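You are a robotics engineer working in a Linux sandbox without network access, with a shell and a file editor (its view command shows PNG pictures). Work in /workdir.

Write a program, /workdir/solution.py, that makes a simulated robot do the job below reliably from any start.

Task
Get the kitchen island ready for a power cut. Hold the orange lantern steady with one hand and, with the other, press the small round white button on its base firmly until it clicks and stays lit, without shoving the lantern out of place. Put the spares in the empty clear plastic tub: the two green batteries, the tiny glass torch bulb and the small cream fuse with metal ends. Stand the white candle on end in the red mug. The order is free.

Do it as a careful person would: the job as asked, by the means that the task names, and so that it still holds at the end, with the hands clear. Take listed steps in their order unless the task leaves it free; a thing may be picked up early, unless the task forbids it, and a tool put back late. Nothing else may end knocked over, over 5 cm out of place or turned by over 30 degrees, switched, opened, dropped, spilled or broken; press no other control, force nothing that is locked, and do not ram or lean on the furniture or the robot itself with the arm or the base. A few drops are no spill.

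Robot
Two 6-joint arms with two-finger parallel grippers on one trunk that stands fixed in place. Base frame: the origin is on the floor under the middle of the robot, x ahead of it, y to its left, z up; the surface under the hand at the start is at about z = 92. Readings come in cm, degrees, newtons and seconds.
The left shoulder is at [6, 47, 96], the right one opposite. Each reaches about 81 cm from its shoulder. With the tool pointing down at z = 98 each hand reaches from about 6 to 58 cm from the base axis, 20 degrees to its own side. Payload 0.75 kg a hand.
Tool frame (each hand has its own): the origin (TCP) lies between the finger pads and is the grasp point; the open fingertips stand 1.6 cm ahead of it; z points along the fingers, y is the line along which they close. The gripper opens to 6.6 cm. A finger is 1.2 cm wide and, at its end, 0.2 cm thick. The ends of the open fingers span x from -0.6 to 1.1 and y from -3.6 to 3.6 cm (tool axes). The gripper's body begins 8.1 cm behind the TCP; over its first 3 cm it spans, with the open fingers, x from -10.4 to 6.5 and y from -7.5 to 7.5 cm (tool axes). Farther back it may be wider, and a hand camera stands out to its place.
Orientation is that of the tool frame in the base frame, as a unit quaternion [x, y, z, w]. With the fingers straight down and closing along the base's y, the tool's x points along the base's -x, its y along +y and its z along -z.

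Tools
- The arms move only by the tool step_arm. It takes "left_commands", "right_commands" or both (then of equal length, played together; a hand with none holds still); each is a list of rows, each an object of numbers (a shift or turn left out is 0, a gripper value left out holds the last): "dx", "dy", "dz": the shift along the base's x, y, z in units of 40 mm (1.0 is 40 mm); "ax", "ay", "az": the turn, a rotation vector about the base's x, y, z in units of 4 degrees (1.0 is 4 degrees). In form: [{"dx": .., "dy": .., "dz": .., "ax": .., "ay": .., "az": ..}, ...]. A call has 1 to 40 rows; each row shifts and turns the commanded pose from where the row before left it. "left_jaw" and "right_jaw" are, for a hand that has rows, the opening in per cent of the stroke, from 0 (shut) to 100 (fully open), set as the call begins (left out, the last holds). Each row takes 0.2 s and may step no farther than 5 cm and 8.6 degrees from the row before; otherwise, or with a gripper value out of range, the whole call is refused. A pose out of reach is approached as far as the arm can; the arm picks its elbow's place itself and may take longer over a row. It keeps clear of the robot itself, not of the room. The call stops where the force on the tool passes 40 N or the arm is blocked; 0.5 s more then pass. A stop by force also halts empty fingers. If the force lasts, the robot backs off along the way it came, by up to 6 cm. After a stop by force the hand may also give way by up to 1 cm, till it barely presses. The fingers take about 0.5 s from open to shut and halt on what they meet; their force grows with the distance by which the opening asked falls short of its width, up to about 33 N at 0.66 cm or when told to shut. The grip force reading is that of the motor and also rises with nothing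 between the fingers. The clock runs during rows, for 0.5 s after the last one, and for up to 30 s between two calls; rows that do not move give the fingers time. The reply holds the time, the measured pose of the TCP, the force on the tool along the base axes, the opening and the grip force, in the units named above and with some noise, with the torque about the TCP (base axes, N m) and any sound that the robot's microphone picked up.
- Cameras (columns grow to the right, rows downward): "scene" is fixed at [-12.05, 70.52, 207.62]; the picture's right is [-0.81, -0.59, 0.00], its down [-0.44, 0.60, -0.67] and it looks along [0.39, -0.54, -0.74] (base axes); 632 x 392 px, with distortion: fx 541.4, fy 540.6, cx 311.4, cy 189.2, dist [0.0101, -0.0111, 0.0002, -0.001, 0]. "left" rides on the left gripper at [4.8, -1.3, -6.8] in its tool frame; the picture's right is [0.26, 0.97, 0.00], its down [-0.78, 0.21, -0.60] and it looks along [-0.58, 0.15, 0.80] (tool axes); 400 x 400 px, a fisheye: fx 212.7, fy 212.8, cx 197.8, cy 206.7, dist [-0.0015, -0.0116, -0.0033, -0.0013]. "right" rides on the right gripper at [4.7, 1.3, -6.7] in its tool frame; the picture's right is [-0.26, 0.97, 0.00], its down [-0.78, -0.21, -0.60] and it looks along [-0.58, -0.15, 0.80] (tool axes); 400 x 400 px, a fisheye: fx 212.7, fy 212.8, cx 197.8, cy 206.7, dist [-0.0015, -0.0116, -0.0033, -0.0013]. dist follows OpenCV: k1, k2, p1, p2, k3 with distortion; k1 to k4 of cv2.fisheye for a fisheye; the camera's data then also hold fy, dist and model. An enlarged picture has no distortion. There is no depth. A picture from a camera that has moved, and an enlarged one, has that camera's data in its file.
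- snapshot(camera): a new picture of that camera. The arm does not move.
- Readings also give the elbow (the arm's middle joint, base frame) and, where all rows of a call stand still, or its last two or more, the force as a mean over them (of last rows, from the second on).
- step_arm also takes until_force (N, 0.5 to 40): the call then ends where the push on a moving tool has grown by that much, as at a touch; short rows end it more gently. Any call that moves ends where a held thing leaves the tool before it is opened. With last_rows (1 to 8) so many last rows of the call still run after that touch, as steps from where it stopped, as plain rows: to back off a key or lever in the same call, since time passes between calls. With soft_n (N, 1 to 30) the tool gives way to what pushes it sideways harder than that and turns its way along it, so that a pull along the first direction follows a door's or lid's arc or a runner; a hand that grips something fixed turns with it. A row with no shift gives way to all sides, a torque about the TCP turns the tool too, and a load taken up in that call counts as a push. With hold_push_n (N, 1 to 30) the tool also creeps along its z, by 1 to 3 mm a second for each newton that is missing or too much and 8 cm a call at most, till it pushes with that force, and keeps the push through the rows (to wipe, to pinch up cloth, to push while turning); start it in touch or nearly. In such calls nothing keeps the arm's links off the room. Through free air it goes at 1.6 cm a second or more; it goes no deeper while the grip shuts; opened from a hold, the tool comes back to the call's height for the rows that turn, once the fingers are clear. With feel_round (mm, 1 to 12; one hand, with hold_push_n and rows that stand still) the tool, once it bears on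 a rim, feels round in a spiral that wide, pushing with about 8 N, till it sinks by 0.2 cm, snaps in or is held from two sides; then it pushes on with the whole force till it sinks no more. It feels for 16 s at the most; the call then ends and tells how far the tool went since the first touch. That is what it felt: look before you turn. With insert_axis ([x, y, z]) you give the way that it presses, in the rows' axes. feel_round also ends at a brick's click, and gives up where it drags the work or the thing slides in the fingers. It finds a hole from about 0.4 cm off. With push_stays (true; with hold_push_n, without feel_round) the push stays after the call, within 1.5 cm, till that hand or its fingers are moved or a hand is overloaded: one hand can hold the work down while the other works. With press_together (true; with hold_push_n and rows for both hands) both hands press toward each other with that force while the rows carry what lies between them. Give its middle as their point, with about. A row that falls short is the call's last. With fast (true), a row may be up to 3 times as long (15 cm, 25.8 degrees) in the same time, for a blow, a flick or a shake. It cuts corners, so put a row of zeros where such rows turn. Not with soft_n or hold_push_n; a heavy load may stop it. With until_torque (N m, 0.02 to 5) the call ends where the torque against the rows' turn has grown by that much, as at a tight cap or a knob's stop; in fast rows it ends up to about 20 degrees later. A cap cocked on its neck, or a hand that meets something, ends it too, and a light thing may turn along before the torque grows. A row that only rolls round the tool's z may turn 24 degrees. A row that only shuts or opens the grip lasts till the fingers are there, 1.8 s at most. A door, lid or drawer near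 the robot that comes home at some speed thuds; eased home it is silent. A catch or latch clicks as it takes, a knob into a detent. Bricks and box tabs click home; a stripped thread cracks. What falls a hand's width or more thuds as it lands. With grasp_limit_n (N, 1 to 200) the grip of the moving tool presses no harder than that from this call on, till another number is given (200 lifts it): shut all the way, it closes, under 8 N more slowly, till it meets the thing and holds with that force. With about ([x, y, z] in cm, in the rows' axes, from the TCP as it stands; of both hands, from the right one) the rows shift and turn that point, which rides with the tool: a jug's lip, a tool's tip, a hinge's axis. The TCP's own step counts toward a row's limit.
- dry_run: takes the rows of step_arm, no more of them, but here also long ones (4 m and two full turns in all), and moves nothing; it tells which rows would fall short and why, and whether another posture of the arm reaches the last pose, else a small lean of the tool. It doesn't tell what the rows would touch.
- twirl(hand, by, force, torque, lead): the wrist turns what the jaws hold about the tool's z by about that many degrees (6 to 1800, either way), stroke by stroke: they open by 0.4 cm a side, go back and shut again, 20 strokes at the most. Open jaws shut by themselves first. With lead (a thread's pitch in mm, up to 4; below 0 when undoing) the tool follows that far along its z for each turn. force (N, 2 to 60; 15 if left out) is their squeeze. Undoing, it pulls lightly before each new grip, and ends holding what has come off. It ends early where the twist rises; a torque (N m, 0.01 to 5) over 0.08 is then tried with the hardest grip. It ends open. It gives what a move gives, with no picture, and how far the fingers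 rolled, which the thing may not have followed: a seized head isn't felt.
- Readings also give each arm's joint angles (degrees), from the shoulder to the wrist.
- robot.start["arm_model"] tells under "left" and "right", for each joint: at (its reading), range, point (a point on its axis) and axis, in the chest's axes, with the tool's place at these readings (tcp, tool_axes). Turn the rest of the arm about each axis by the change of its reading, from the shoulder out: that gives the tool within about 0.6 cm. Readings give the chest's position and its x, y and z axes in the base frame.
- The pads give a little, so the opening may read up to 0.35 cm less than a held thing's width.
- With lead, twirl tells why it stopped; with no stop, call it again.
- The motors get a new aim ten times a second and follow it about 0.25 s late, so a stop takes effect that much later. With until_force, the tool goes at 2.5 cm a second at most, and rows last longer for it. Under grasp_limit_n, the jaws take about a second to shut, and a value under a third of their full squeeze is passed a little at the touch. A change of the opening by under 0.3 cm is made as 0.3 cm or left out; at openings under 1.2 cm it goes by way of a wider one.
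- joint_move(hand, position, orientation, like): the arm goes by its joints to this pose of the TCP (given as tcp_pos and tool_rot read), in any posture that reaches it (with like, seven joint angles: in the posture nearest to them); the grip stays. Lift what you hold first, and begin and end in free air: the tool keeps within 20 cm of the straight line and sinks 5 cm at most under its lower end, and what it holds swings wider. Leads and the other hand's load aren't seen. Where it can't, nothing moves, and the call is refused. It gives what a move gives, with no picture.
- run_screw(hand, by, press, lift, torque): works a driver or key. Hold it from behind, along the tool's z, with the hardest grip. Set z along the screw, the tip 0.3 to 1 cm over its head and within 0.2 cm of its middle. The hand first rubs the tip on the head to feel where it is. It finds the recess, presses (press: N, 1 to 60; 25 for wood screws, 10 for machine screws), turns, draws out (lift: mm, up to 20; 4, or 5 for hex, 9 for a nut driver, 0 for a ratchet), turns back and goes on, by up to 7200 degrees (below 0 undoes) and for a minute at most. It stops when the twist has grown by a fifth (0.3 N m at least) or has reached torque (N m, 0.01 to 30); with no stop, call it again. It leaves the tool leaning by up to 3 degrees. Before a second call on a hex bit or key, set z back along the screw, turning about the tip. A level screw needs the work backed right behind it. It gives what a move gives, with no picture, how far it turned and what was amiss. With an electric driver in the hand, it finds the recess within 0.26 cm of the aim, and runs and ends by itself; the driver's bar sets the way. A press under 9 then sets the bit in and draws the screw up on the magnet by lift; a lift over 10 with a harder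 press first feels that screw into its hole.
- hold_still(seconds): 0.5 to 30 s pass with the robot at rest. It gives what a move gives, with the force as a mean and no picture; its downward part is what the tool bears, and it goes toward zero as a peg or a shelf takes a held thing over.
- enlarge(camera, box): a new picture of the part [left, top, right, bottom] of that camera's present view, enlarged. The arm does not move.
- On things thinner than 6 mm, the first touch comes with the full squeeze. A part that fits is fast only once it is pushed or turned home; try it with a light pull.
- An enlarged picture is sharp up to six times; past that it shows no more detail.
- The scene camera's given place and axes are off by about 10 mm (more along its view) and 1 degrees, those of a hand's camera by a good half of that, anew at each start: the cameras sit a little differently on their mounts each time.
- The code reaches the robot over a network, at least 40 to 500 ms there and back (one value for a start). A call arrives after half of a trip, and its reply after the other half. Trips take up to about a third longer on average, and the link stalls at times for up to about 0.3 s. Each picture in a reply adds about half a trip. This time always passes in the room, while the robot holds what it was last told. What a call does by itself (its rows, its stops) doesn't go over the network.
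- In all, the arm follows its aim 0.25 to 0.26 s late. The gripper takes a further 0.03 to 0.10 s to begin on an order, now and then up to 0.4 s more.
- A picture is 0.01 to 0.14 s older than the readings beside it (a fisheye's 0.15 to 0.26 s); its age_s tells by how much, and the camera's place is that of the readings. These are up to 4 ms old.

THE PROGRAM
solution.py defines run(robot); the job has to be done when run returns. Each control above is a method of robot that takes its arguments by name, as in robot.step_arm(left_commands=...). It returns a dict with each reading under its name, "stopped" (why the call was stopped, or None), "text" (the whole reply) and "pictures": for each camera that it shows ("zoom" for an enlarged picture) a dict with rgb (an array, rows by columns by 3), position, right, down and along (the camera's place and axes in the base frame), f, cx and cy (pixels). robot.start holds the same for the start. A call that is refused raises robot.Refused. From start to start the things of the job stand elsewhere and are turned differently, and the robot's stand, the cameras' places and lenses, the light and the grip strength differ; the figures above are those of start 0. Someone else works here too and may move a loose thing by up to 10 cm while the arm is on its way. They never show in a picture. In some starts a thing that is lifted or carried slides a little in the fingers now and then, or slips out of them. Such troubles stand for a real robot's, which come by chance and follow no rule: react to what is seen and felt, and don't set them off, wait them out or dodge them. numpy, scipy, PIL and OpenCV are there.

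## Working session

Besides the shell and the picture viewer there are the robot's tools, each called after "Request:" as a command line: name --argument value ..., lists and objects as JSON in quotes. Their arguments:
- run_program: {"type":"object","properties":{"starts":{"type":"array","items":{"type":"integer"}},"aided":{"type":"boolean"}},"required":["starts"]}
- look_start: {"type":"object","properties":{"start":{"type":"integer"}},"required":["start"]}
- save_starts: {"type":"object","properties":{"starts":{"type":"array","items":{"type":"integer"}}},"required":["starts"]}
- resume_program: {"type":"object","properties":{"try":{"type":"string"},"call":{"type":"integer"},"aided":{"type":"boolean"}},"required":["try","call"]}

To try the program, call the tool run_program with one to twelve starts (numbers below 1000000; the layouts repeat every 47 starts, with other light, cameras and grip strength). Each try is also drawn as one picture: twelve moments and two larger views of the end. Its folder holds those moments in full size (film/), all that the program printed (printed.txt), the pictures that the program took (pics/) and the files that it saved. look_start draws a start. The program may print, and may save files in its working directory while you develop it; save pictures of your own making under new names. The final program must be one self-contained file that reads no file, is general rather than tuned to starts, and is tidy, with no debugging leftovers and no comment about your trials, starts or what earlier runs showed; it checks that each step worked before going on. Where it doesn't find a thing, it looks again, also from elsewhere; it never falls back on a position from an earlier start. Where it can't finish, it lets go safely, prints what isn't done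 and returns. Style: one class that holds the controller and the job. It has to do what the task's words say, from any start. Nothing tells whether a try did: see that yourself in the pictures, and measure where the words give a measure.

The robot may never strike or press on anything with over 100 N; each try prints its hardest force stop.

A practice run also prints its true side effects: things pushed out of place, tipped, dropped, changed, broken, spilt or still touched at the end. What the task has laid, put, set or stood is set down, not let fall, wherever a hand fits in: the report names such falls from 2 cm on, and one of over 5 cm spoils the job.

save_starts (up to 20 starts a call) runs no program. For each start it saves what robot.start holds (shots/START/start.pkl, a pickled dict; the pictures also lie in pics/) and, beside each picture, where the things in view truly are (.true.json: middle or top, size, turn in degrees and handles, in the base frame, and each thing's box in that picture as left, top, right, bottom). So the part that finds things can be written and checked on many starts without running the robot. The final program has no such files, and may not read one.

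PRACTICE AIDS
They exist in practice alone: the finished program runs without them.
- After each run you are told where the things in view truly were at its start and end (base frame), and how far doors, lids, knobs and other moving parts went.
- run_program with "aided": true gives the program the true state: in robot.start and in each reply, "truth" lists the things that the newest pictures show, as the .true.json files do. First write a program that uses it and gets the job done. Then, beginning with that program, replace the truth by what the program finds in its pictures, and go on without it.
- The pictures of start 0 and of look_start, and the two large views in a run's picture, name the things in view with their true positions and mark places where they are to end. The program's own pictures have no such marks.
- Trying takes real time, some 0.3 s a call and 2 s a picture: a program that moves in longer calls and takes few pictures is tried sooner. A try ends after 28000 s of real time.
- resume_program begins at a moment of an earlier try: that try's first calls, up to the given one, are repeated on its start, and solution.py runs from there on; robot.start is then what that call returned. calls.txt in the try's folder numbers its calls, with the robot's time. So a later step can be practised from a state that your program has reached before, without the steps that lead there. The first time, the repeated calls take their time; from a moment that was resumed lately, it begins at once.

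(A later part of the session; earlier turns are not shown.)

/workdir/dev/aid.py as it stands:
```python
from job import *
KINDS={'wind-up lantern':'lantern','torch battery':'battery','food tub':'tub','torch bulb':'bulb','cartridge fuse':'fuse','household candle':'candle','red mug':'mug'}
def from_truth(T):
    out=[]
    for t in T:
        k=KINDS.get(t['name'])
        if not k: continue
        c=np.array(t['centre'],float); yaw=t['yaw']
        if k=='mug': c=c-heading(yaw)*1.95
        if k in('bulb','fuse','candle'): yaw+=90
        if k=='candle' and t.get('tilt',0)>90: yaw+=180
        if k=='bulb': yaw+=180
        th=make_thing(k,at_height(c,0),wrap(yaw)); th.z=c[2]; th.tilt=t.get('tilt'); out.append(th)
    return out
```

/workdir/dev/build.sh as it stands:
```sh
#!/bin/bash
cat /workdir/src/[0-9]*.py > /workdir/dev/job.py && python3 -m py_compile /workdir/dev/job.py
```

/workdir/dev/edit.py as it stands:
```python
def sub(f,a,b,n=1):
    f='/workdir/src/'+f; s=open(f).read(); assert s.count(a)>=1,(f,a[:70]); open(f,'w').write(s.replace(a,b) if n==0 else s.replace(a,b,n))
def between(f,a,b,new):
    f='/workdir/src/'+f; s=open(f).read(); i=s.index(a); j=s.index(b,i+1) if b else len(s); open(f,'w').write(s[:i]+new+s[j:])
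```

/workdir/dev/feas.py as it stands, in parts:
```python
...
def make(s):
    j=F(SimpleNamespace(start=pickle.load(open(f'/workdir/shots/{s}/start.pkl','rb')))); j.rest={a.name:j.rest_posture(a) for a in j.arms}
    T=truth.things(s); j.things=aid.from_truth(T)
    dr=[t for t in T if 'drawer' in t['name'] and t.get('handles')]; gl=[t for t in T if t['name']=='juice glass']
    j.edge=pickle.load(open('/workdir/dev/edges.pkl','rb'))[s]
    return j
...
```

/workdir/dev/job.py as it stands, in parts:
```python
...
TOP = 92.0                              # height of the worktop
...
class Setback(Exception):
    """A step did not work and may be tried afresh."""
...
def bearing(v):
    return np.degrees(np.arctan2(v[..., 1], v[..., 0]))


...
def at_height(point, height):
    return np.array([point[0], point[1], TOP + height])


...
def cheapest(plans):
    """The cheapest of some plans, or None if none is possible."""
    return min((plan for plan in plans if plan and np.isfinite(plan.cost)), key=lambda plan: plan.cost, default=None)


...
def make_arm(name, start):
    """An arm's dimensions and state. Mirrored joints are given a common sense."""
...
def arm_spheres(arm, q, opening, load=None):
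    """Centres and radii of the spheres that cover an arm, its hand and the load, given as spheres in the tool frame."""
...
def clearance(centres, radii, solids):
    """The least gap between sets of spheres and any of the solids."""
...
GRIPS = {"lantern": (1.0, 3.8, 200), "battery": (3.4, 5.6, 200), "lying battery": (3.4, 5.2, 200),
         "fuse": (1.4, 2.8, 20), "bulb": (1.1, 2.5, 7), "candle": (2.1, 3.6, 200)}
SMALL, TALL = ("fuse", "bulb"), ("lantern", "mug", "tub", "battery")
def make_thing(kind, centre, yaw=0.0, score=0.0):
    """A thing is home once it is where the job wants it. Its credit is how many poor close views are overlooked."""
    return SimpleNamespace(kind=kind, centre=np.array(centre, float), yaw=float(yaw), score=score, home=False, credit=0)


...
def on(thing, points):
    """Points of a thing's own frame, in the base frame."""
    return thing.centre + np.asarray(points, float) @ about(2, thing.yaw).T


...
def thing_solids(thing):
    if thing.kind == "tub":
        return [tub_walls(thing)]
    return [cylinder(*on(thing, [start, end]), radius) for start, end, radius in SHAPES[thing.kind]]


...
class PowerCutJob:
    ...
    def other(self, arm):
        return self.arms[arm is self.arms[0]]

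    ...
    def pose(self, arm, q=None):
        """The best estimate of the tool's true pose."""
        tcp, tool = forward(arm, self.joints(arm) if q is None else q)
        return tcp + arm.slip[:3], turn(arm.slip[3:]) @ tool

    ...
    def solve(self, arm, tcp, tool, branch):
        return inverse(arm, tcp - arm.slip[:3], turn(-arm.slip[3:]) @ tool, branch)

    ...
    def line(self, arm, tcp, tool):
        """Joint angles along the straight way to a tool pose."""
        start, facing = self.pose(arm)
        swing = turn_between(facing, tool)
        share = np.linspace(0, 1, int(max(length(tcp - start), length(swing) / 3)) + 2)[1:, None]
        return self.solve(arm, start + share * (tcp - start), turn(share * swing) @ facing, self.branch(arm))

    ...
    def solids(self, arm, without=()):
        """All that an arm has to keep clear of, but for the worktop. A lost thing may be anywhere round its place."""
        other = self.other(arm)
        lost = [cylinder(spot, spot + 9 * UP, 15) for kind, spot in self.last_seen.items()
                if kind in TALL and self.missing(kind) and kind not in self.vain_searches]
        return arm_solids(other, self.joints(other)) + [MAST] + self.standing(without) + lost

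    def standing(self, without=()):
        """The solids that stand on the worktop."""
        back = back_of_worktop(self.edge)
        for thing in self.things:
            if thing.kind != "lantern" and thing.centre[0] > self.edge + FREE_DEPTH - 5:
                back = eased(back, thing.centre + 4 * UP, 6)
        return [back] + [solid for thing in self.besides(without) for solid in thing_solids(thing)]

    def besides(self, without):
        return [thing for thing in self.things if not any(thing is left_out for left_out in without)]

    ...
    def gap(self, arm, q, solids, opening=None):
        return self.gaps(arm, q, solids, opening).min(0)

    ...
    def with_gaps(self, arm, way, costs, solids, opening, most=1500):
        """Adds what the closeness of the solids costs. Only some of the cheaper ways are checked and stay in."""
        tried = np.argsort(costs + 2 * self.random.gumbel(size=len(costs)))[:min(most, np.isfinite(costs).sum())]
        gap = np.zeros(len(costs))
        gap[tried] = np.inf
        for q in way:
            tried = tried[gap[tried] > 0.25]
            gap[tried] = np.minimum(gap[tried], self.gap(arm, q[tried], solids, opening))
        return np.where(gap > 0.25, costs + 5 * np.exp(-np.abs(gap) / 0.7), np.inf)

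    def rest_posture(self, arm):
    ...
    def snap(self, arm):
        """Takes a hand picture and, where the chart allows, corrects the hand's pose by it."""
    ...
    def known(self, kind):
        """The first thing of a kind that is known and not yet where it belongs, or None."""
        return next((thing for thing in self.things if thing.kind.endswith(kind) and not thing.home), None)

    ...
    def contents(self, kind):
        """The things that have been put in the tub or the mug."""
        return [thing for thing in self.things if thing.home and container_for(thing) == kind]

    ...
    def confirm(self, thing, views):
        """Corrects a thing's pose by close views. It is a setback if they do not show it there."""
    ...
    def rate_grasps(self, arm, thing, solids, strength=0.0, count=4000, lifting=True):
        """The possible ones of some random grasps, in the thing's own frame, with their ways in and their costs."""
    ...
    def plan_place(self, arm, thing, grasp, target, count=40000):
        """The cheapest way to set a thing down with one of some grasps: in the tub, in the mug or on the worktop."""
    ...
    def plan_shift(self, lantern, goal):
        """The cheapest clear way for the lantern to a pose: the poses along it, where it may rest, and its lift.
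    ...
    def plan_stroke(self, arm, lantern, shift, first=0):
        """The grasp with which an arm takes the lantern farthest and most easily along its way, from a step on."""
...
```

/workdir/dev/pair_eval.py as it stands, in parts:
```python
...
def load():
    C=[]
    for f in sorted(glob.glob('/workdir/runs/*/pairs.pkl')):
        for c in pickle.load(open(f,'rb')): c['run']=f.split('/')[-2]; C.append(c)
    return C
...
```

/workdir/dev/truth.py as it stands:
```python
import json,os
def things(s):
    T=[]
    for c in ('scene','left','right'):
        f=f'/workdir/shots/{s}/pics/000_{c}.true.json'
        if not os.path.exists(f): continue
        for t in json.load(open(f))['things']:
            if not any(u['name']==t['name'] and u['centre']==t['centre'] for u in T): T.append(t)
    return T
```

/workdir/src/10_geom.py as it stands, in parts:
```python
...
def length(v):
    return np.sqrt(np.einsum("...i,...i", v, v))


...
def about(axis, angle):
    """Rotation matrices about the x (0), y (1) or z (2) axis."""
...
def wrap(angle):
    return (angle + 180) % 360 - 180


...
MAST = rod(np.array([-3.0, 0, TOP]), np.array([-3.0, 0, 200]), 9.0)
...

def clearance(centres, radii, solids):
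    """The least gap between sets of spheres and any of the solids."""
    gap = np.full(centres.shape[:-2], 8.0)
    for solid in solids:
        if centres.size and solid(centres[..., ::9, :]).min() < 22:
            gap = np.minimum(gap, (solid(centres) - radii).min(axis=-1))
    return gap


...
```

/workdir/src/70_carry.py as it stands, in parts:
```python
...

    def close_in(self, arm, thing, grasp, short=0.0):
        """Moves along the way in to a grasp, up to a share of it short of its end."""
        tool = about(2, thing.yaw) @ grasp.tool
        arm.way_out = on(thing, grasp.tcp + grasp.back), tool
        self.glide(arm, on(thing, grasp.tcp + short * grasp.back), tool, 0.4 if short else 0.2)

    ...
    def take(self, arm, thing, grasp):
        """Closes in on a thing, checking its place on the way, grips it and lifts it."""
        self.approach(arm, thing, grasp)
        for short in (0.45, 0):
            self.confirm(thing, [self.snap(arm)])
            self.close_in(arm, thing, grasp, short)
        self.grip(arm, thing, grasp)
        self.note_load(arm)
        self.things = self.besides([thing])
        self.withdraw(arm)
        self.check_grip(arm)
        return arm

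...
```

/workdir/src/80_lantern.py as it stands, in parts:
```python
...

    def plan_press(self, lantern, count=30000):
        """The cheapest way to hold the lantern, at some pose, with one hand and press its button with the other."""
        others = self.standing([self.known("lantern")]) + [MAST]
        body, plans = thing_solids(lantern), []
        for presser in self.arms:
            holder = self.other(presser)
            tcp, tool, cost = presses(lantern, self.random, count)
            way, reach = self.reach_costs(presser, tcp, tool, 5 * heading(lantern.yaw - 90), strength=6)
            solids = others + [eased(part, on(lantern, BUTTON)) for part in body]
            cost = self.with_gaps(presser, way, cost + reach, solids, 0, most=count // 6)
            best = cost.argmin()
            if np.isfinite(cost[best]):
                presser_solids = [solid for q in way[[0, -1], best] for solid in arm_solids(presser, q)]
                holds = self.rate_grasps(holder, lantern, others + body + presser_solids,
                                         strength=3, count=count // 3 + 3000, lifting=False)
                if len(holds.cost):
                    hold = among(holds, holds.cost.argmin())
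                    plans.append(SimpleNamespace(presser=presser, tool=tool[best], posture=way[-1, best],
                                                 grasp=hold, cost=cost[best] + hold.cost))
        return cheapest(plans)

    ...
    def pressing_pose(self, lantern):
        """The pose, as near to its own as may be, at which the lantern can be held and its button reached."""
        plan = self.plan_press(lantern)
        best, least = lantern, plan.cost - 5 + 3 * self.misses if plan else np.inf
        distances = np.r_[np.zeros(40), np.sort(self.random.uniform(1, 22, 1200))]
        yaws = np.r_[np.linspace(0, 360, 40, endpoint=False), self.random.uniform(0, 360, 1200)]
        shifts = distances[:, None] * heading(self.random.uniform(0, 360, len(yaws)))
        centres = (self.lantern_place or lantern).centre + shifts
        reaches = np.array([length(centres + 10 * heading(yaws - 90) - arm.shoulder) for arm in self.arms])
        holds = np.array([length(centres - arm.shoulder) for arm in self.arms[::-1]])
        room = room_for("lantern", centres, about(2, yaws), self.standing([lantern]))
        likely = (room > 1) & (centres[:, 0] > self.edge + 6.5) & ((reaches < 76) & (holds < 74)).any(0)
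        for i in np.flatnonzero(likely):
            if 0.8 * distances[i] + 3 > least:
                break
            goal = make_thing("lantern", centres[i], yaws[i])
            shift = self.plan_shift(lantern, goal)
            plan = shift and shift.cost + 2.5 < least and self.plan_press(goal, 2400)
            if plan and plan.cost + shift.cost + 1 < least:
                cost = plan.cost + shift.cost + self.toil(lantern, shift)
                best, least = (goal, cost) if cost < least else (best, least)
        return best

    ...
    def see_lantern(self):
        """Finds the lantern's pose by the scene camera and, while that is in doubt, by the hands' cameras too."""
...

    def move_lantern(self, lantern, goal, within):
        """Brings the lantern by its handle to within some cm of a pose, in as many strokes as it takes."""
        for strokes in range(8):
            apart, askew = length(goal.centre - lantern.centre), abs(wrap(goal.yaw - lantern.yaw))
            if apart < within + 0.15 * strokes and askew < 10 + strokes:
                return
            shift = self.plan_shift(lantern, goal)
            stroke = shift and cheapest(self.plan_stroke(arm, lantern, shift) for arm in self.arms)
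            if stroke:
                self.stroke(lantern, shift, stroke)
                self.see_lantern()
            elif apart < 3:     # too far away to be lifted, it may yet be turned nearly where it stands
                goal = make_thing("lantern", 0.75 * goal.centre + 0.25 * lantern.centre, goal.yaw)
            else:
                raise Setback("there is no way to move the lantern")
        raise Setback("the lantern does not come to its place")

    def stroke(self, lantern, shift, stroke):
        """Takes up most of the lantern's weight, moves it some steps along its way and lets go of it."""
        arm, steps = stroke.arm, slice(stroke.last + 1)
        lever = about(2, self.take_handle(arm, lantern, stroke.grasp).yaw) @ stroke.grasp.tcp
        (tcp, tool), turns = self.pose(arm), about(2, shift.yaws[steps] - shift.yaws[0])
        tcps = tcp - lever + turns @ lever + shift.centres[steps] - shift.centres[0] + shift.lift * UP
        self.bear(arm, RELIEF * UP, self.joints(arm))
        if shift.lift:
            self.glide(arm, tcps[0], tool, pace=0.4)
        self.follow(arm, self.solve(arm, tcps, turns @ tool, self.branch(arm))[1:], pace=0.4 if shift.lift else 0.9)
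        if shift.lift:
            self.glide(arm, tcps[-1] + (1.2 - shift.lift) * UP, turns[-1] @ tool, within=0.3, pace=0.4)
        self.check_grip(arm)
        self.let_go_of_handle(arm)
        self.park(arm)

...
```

View /workdir/runs/055_start20041/film.png

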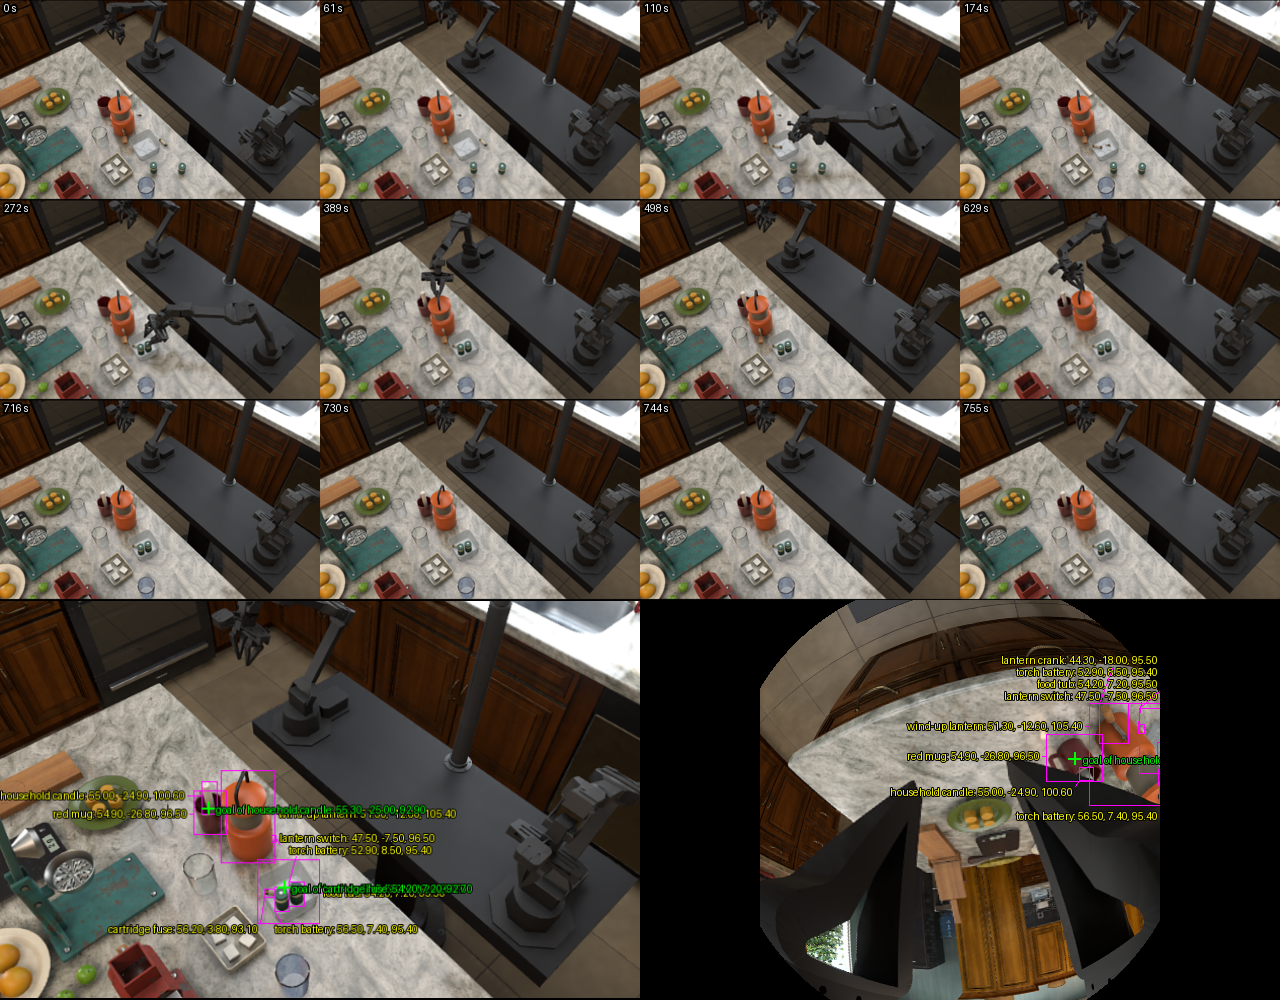

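```bash
cd /workdir && cat > /tmp/gp.py <<'E'
import sys,pickle; sys.path.insert(0,'/workdir/dev')
from job import *
import aid
np.set_printoptions(precision=1,suppress=True,linewidth=200)
log=pickle.load(open(sys.argv[1]+'/log.pkl','rb')); name=sys.argv[2]; start=log[0][2]
arm=make_arm(name,start); T=aid.from_truth(start['truth']); L=[t for t in T if t.kind=='lantern'][0]
for i in range(int(sys.argv[3]),int(sys.argv[4])):
    n,k,r=log[i]
    if name+'_tcp_pos' not in r: print(i,n); continue
    q=np.array(r[name+'_joint angles'])[arm.joints]*arm.sense
    c,rad=arm_spheres(arm,q,r[name+'_width']); d=np.min([s(c)-rad for s in thing_solids(L)],0); j=d.argmin()
    print(i,n,len(k.get(name+'_commands',[])),r['time'],np.array(r[name+'_tcp_pos']),'q',q.round(0),'F',np.array(r[name+'_ft_force']),f'gap {d.min():.1f} sphere {j} {c[j]}')
E
python3 /tmp/gp.py runs/056_start20041 left 83 100; sed -n '/^  87 /,/^  97 /p' runs/056_start20041/log.txt | cut -c1-200
```

```text
83 enlarge
84 step_arm 28 187.4 [ 42.  -13.7  99. ] q [-60.  43.  52.   6.  32.  -2.] F [-13.   23.3  -2.7] gap 4.3 sphere 21 [ 44.   -5.5 105.5]
85 snapshot
86 step_arm 5 189.7 [ 42.8 -15.1  96.4] q [-60.  49.  47.   7.  32.  -5.] F [-14.5  28.7  -2.7] gap 2.6 sphere 21 [ 44.7  -6.8 102.9]
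87 snapshot
88 step_arm 13 193.5 [ 43.1 -15.5  95.3] q [-57.  51.  45. -16.  33.  25.] F [-19.7  26.4  -1.8] gap 0.4 sphere 21 [ 46.7  -7.7 101.7]
89 step_arm 11 196.4 [ 42.6 -16.1  94.8] q [-54.  56.  35. -33.  43.  46.] F [-24.5  26.4  -0.6] gap -1.2 sphere 21 [ 48.   -9.3 101.1]
90 step_arm 13 199.8 [ 43.1 -15.6  93.2] q [-51.  69.  13. -39.  58.  53.] F [ 2.7 -5.8  4.3] gap -3.0 sphere 21 [49.7 -9.9 99.5]
91 step_arm 2 200.9 [ 43.1 -15.6  93.3] q [-51.  68.  16. -39.  57.  53.] F [  6.6 -14.    4.8] gap -3.0 sphere 21 [49.7 -9.8 99.6]
92 step_arm 3 202.3 [ 43.2 -15.3  93.3] q [-51.  68.  14. -38.  59.  54.] F [ 3.7 -8.8  5.4] gap -3.0 sphere 21 [49.7 -9.7 99.6]
93 step_arm 3 203.6 [ 43.2 -15.2  93.3] q [-51.  68.  14. -38.  59.  54.] F [-10.2   5.7   8.4] gap -3.0 sphere 21 [49.7 -9.7 99.7]
94 step_arm 3 205.0 [ 43.3 -15.2  93.2] q [-51.  69.  13. -38.  60.  54.] F [-3.3  1.1  7.3] gap -3.1 sphere 21 [49.9 -9.6 99.7]
95 step_arm 6 208.3 [ 43.3 -15.3  93.2] q [-51.  69.  13. -39.  59.  54.] F [-8.1  4.3  6.9] gap -3.2 sphere 21 [49.9 -9.7 99.5]
96 step_arm 6 210.3 [ 43.9 -13.3  95.7] q [-49.  60.  26. -40.  58.  57.] F [ 25.3 -28.7  -0.4] gap -2.5 sphere 21 [ 50.4  -7.9 102.1]
97 step_arm 5 212.1 [ 43.5 -12.9 100.2] q [-49.  58.  22. -38.  62.  53.] F [-3.2  3.6 -7.8] gap -0.7 sphere 21 [ 50.   -7.2 106.5]
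98 step_arm 28 219.6 [ 57.3   3.7 103. ] q [-36.  42.  42. -19.  56.  22.] F [-10.9   8.4  -1.2] gap 6.1 sphere 29 [ 57.5   2.4 102.1]
99 snapshot
  87    190s    confirm bulb(45.2,-17.0,0.0,-71) -> bulb(44.6,-16.8,0.0,-105) 0.48 reg err(0.3,0.2,-32) z0.6 t0
  95    208s    jaw left 0 -> 0.95 F 6.1 tip [ 44.31 -16.26   0.41] z [ 0.01 -0.81 -0.59] q [-50.  69.  14. -40.  58.  53.]
  97    212s  put left tub
```

```bash
cd /workdir && ls shots | tr '\n' ' '; cat > /tmp/r.py <<'E'
import sys; sys.path.insert(0,'/workdir/dev')
from feas import *
j=make(19); print(j.edge)
j.things=[t for t in j.things if t.kind in('lantern','tub','mug')]
m=j.known('mug'); j.things.append(make_thing('standing candle',m.centre))
L=j.known('lantern'); G=make_thing('lantern',L.centre,L.yaw); print([(t.kind,t.centre,t.yaw) for t in j.things])
j.known('tub').centre[:2]=54.2,7.2
for c in ([51.3,-12.6],[51.8,-12.3],[50.8,-12.9]):
  L.centre=np.r_[c,92.]; L.yaw=-143
  for share in (1,.75,.5,.25,0):
    g=make_thing('lantern',L.centre+share*(G.centre-L.centre),G.yaw)
    sh=j.plan_shift(L,g); st=sh and cheapest(j.plan_stroke(a,L,sh) for a in j.arms)
    print(c,share,sh and (sh.lift,len(sh.yaws),sh.yaws[-1],sh.rests.astype(int)),st and (st.arm.name,st.last,st.cost))
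E
python3 /tmp/r.py
```

```text
0 1 10 11 12 13 14 15 16 17 18 19 2 20 21 22 23 24 25 26 27 28 29 3 30 31 32 33 4 5 6 7 8 9 34.4
[('lantern', array([ 54.1, -10.4,  92. ]), 58.0), ('tub', array([53.7,  7.3, 92. ]), 81.0), ('mug', array([ 55.3, -24.9,  92. ]), -103.0), ('standing candle', array([ 55.3, -24.9,  92. ]), 0.0)]
[51.3, -12.6] 1 None None
[51.3, -12.6] 0.75 (0, 28, np.float64(-302.0), array([1, 1, 1, 1, 1, 1, 1, 1, 1, 1, 1, 1, 1, 1, 1, 1, 1, 1, 1, 1, 1, 1, 1, 1, 1, 1, 1, 1])) ('right', np.int64(15), np.float64(0.867519401141254))
[51.3, -12.6] 0.5 (0, 28, np.float64(-302.0), array([1, 1, 1, 1, 1, 1, 1, 1, 1, 1, 1, 1, 1, 1, 1, 1, 1, 1, 1, 1, 1, 1, 1, 1, 1, 1, 1, 1])) ('right', np.int64(16), np.float64(0.8297381267987912))
[51.3, -12.6] 0.25 (0, 28, np.float64(-302.0), array([1, 1, 1, 1, 1, 1, 1, 1, 1, 1, 1, 1, 1, 1, 1, 1, 1, 1, 1, 1, 1, 1, 1, 1, 1, 1, 1, 1])) ('right', np.int64(18), np.float64(0.8124097031660114))
[51.3, -12.6] 0 (0, 28, np.float64(-302.0), array([1, 1, 1, 1, 1, 1, 1, 1, 1, 1, 1, 1, 1, 1, 1, 1, 1, 1, 1, 1, 1, 1, 1, 1, 1, 1, 1, 1])) ('right', np.int64(18), np.float64(0.7898557279547375))
[51.8, -12.3] 1 None None
[51.8, -12.3] 0.75 (0, 28, np.float64(-302.0), array([1, 1, 1, 1, 1, 1, 1, 1, 1, 1, 1, 1, 1, 1, 1, 1, 1, 1, 1, 1, 1, 1, 1, 1, 1, 1, 1, 1])) ('right', np.int64(15), np.float64(0.8675400880012095))
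[51.8, -12.3] 0.5 (0, 28, np.float64(-302.0), array([1, 1, 1, 1, 1, 1, 1, 1, 1, 1, 1, 1, 1, 1, 1, 1, 1, 1, 1, 1, 1, 1, 1, 1, 1, 1, 1, 1])) ('right', np.int64(16), np.float64(0.8545196524486112))
[51.8, -12.3] 0.25 (0, 28, np.float64(-302.0), array([1, 1, 1, 1, 1, 1, 1, 1, 1, 1, 1, 1, 1, 1, 1, 1, 1, 1, 1, 1, 1, 1, 1, 1, 1, 1, 1, 1])) ('right', np.int64(17), np.float64(0.828387518573822))
[51.8, -12.3] 0 (0, 28, np.float64(-302.0), array([1, 1, 1, 1, 1, 1, 1, 1, 1, 1, 1, 1, 1, 1, 1, 1, 1, 1, 1, 1, 1, 1, 1, 1, 1, 1, 1, 1])) ('right', np.int64(17), np.float64(0.8108811728187167))
[50.8, -12.9] 1 None None
[50.8, -12.9] 0.75 (0, 28, np.float64(-302.0), array([1, 1, 1, 1, 1, 1, 1, 1, 1, 1, 1, 1, 1, 1, 1, 1, 1, 1, 1, 1, 1, 1, 1, 1, 1, 1, 1, 1])) ('right', np.int64(17), np.float64(0.8076199769712914))
[50.8, -12.9] 0.5 (0, 28, np.float64(-302.0), array([1, 1, 1, 1, 1, 1, 1, 1, 1, 1, 1, 1, 1, 1, 1, 1, 1, 1, 1, 1, 1, 1, 1, 1, 1, 1, 1, 1])) ('right', np.int64(17), np.float64(0.8190592195590742))
[50.8, -12.9] 0.25 (0, 28, np.float64(-302.0), array([1, 1, 1, 1, 1, 1, 1, 1, 1, 1, 1, 1, 1, 1, 1, 1, 1, 1, 1, 1, 1, 1, 1, 1, 1, 1, 1, 1])) ('right', np.int64(16), np.float64(0.806541581663128))
[50.8, -12.9] 0 (0, 28, np.float64(-302.0), array([1, 1, 1, 1, 1, 1, 1, 1, 1, 1, 1, 1, 1, 1, 1, 1, 1, 1, 1, 1, 1, 1, 1, 1, 1, 1, 1, 1])) ('right', np.int64(17), np.float64(0.7859021668520559))
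```

```bash
cd /workdir && cp dev/job.py dev/job_v2.py && cat > dev/gapeval.py <<'E'
"""Plans every pick, place and press on the true layouts, and prints the gaps that they leave to bystanders."""
import sys,pickle,time,importlib; sys.path.insert(0,'/workdir/dev')
job=importlib.import_module(sys.argv[1]); sys.modules['job']=job
from feas import *
rows=[]
def by(j,arm,q,without,opening):
    S=[s for t in j.besides(without) for s in thing_solids(t)]
    c,r=arm_spheres(arm,np.atleast_2d(q),opening); return clearance(c,r,S).min()
for s in map(int,sys.argv[2:]):
    j=make(s); out=f'{s:2d}'
    for kind,box in (('fuse','tub'),('bulb','tub'),('battery','tub'),('battery','tub'),('candle','mug')):
        t=j.known(kind); C=j.known(box)
        if not t: out+=' -'; continue
        plan=None
        for count in (4000,40000):
            plan=plan or cheapest(j.plan_place(a,t,j.rate_grasps(a,t,j.solids(a),count=count),C) for a in j.arms)
        if not plan: out+=f' {kind[:3]} none'; j.things=j.besides([t]); continue
        a=plan.arm; g1=by(j,a,plan.grasp.way,[t],GRIPS[kind][1])
        q=j.solve(a,plan.tcp,plan.tool,np.sign(plan.posture[4]))
        g2=by(j,a,[q,plan.posture],[t,C]+j.contents(box),GRIPS[kind][0]+1); g3=by(j,a,[q,plan.posture],[x for x in j.things if not(x is C or x.home)],GRIPS[kind][0]+1)
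        drop=plan.origin[2]-TOP
        out+=f' {kind[:3]} {g1:.1f}/{g2:.1f}/{g3:.1f} h{drop:.1f}'; rows.append((s,kind,g1,g2,g3,drop,plan.grasp.way[0,2],q[2]))
        t.home=True; t.centre=at_height(plan.origin,0); t.yaw=bearing((plan.tool@plan.grasp.tool.T)[:,0])
        if kind=='candle': t.kind,t.centre='standing candle',C.centre
    print(out,flush=True)
pickle.dump(rows,open(f'/tmp/gaps_{sys.argv[1]}.pkl','wb'))
R=np.array([r[2:] for r in rows]); sm=np.array([r[1] in SMALL for r in rows]); bt=np.array([r[1]=='battery' for r in rows])
print(len(R),'pick gap <1,<1.5,<2:',[(R[:,0]<x).sum() for x in(1,1.5,2)],'place',[(R[:,1]<x).sum() for x in(1,1.5,2)],'walls median',np.median(R[:,2]).round(2),(R[:,2]<.5).sum(),
      'small h mean/>2.4',R[sm,3].mean().round(2),(R[sm,3]>2.4).sum(),'batt h',R[bt,3].mean().round(2),(R[bt,3]>2.4).sum(),'elbow<40',(R[:,4]<40).sum(),(R[:,5]<40).sum())
E
cat > /tmp/e.py <<'E'
from edit import sub, between
sub('40_ctrl.py','''        gap = np.zeros(len(costs))
        gap[tried] = np.inf
        for q in way:
            tried = tried[gap[tried] > 0.25]
            gap[tried] = np.minimum(gap[tried], self.gap(arm, q[tried], solids, opening))
        return np.where(gap > 0.25, costs + 5 * np.exp(-np.abs(gap) / 0.7), np.inf)
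''','''        gaps, result = np.full((len(solids) + 2, len(tried)), np.inf), np.full(len(costs), np.inf)
        for q in way:
            gaps = np.minimum(gaps, self.gaps(arm, q[tried], solids, opening))
            clear = gaps.min(0) > 0.25
            tried, gaps = tried[clear], gaps[:, clear]
        result[tried] = costs[tried] + 5 * np.exp(-gaps / 0.7).sum(0)
        return result
''')
sub('40_ctrl.py','"""Adds what the closeness of the solids costs.','"""Adds what the closeness of each solid costs.')
E
PYTHONPATH=dev python3 /tmp/e.py && bash dev/build.sh && cp dev/job.py dev/job_sum.py && (OMP_NUM_THREADS=1 python3 dev/gapeval.py job_v2 $(seq 0 33) > /tmp/g_old.txt 2>&1 & OMP_NUM_THREADS=1 python3 dev/gapeval.py job_sum $(seq 0 33) > /tmp/g_new.txt 2>&1; wait); tail -1 /tmp/g_old.txt; tail -1 /tmp/g_new.txt; paste -d'\n' /tmp/g_old.txt /tmp/g_new.txt | sed -n '25,44p'
```

```text
169 pick gap <1,<1.5,<2: [np.int64(22), np.int64(37), np.int64(52)] place [np.int64(3), np.int64(5), np.int64(7)] walls median 0.72 51 small h mean/>2.4 2.17 22 batt h 1.1 5 elbow<40 0 0
169 pick gap <1,<1.5,<2: [np.int64(15), np.int64(26), np.int64(40)] place [np.int64(2), np.int64(2), np.int64(4)] walls median 0.72 49 small h mean/>2.4 2.28 21 batt h 1.16 5 elbow<40 0 0
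12 fus 5.5/1.0/0.6 h3.6 bul 3.2/2.2/0.3 h1.9 bat 3.9/6.5/0.3 h0.4 bat 2.1/7.7/0.3 h1.9 can 1.1/8.0/3.0 h8.6
12 fus 5.0/1.9/1.5 h3.9 bul 3.2/2.2/0.3 h1.9 bat 3.9/6.5/0.3 h0.4 bat 8.0/7.8/0.8 h1.5 can 1.8/8.0/3.4 h8.6
13 fus 3.1/8.0/0.6 h1.3 bul 7.2/8.0/0.8 h2.0 bat 5.4/8.0/0.8 h0.4 bat 4.8/8.0/0.7 h0.4 can 0.7/7.6/4.0 h8.6
13 fus 3.1/8.0/0.6 h1.3 bul 7.2/8.0/0.8 h2.0 bat 5.4/8.0/0.8 h0.4 bat 7.2/8.0/0.7 h0.4 can 1.2/7.5/2.0 h8.6
14 fus 2.8/5.9/0.4 h1.3 bul 0.5/7.5/0.3 h2.0 bat 2.7/8.0/0.8 h2.9 bat 8.0/8.0/0.5 h2.7 can 8.0/8.0/2.9 h8.6
14 fus 2.8/5.9/0.4 h1.3 bul 0.5/7.5/0.3 h2.0 bat 2.7/8.0/0.8 h2.9 bat 8.0/8.0/0.5 h2.7 can 8.0/8.0/3.2 h8.6
15 fus 2.8/5.5/0.4 h3.6 bul 0.7/4.7/0.3 h3.0 bat 1.1/8.0/0.7 h1.6 bat 8.0/8.0/0.6 h2.7 can 2.5/7.0/3.3 h8.6
15 fus 2.8/5.5/0.4 h3.6 bul 0.7/4.7/0.3 h3.0 bat 1.1/8.0/0.7 h1.6 bat 8.0/8.0/0.5 h2.9 can 2.5/7.0/3.3 h8.6
16 fus 4.7/2.7/0.3 h4.0 bul 1.8/2.6/0.3 h3.3 bat 8.0/2.1/0.4 h1.9 bat 2.8/8.0/0.8 h1.8 can 5.0/2.7/2.5 h8.6
16 fus 4.7/2.7/0.3 h4.0 bul 1.8/2.6/0.3 h3.3 bat 5.7/3.0/0.6 h1.8 bat 2.3/8.0/0.7 h1.8 can 5.2/3.7/3.1 h8.6
17 fus 1.8/8.0/0.4 h2.5 bul 8.0/3.5/0.7 h4.0 bat 3.3/7.4/0.4 h1.8 bat 8.0/2.3/1.2 h3.5 can 2.3/3.2/2.6 h8.6
17 fus 1.8/8.0/0.4 h2.5 bul 8.0/8.0/0.8 h3.8 bat 3.3/7.4/0.4 h1.8 bat 8.0/2.9/0.6 h2.5 can 5.7/8.0/3.8 h8.6
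18 fus 5.1/2.8/0.5 h2.1 bul 8.0/5.0/0.5 h2.6 bat 4.6/2.3/0.3 h0.4 bat 3.7/8.0/0.8 h2.0 can 3.1/8.0/3.4 h8.6
18 fus 5.1/2.8/0.5 h2.1 bul 8.0/5.0/0.5 h2.6 bat 4.0/7.2/0.6 h0.7 bat 3.7/8.0/0.8 h2.0 can 3.1/8.0/3.4 h8.6
19 fus 0.6/2.9/0.3 h1.9 bul 3.0/2.3/0.3 h4.0 bat 8.0/6.5/0.6 h0.4 bat 3.0/8.0/0.6 h1.7 can 8.0/2.2/2.9 h8.6
19 fus 0.6/2.9/0.3 h1.9 bul 3.0/2.3/0.3 h4.0 bat 8.0/6.5/0.6 h0.4 bat 1.8/8.0/0.7 h1.8 can 8.0/5.1/3.6 h8.6
20 fus 6.5/3.9/0.5 h1.2 bul 5.3/4.0/0.7 h1.7 bat 2.0/5.6/0.4 h0.5 bat 7.5/7.9/1.2 h0.4 can 4.7/7.2/2.8 h8.6
20 fus 6.5/3.9/0.5 h1.2 bul 5.3/4.0/0.7 h1.7 bat 2.2/8.0/0.9 h1.2 bat 5.7/7.1/0.4 h0.4 can 5.2/7.8/3.5 h8.6
21 fus 1.0/8.0/0.4 h3.0 bul 3.6/8.0/1.5 h4.3 bat 8.0/8.0/0.6 h0.5 bat 8.0/8.0/0.7 h1.6 can 5.6/5.5/2.4 h8.6
21 fus 3.2/8.0/0.7 h3.8 bul 1.5/6.4/0.5 h3.2 bat 5.4/8.0/0.3 h1.2 bat 3.5/8.0/0.5 h1.7 can 8.0/8.0/4.3 h8.6
```

```bash
cd /workdir && cat > /tmp/e.py <<'E'
from edit import sub, between
sub('10_geom.py','''def clearance(centres''','''def widened(solid, margin):
    return lambda p: solid(p) - margin


def clearance(centres''')
sub('80_lantern.py','''    def plan_press(self, lantern, count=30000):
        """The cheapest way to hold the lantern, at some pose, with one hand and press its button with the other."""
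        others = self.standing([self.known("lantern")]) + [MAST]
''','''    def plan_press(self, lantern, count=30000, berth=1.0):
        """The cheapest way to hold the lantern, at some pose, with one hand and press its button with the other.

        The other things get a wide berth, as a low hand sees too little of the chart to correct its pose.
        """
        back, *things = self.standing([self.known("lantern")])
        others = [back, MAST] + [widened(solid, berth) for solid in things]
''')
sub('80_lantern.py','self.plan_press(goal, 2400)','self.plan_press(goal, 2400, berth=1.6)')
between('80_lantern.py','    def move_lantern(','    def stroke(','''    def plan_leg(self, lantern, goal):
        """A way toward a pose and its first stroke, or None. Where need be, it ends short of the pose or beside it."""
        for short in np.linspace(0, 1, 12):
            aside = np.r_[self.random.normal(0, 1.5 * short, 2), 0]
            end = make_thing("lantern", goal.centre + short * (lantern.centre - goal.centre) + aside, goal.yaw)
            gained = length(goal.centre - lantern.centre) - length(goal.centre - end.centre)
            shift = (not short or gained > 1 or abs(wrap(goal.yaw - lantern.yaw)) > 10) and self.plan_shift(lantern, end)
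            stroke = shift and cheapest(self.plan_stroke(arm, lantern, shift) for arm in self.arms)
            if stroke:
                return shift, stroke
        return None

    def move_lantern(self, lantern, goal, within):
        """Brings the lantern by its handle to within some cm of a pose, or nearly so, in as many strokes as it takes."""
        for strokes in range(8):
            apart, askew = length(goal.centre - lantern.centre), abs(wrap(goal.yaw - lantern.yaw))
            if apart < within + 0.15 * strokes and askew < 10 + strokes:
                return
            leg = self.plan_leg(lantern, goal)
            if leg is None and apart < 3 and askew < 18:
                return
            if leg is None:
                raise Setback("there is no way to move the lantern")
            self.stroke(lantern, *leg)
            self.see_lantern()
        raise Setback("the lantern does not come to its place")

''')
sub('70_carry.py','''    def close_in(self''','''    def check_room(self, arm, tcp, tool, without):
        """It is a setback if a pose that has been corrected since it was planned is no longer clear."""
        if self.gap(arm, self.line(arm, tcp, tool)[-1:], self.solids(arm, without)) < -0.3:
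            raise Setback(f"there is no room for the {arm.name} hand")

    def close_in(self''')
sub('70_carry.py','''            self.confirm(thing, [self.snap(arm)])
            self.close_in''','''            self.confirm(thing, [self.snap(arm)])
            self.check_room(arm, on(thing, grasp.tcp), about(2, thing.yaw) @ grasp.tool, [thing])
            self.close_in''')
E
sed -n 1,40p dev/edit.py; grep -n "ENOUGH =" -A3 src/*.py
```

```text
def sub(f,a,b,n=1):
    f='/workdir/src/'+f; s=open(f).read(); assert s.count(a)>=1,(f,a[:70]); open(f,'w').write(s.replace(a,b) if n==0 else s.replace(a,b,n))
def between(f,a,b,new):
    f='/workdir/src/'+f; s=open(f).read(); i=s.index(a); j=s.index(b,i+1) if b else len(s); open(f,'w').write(s[:i]+new+s[j:])
src/35_find.py:48:ENOUGH = {"lantern": 0.35, "mug": 0.28, "tub": 0.44, "battery": 0.35, "lying battery": 0.4, "fuse": 0.33,
src/35_find.py-49-          "bulb": 0.46, "candle": 0.55, "standing candle": 0.35, "button": 0.45}
src/35_find.py-50-
src/35_find.py-51-
```

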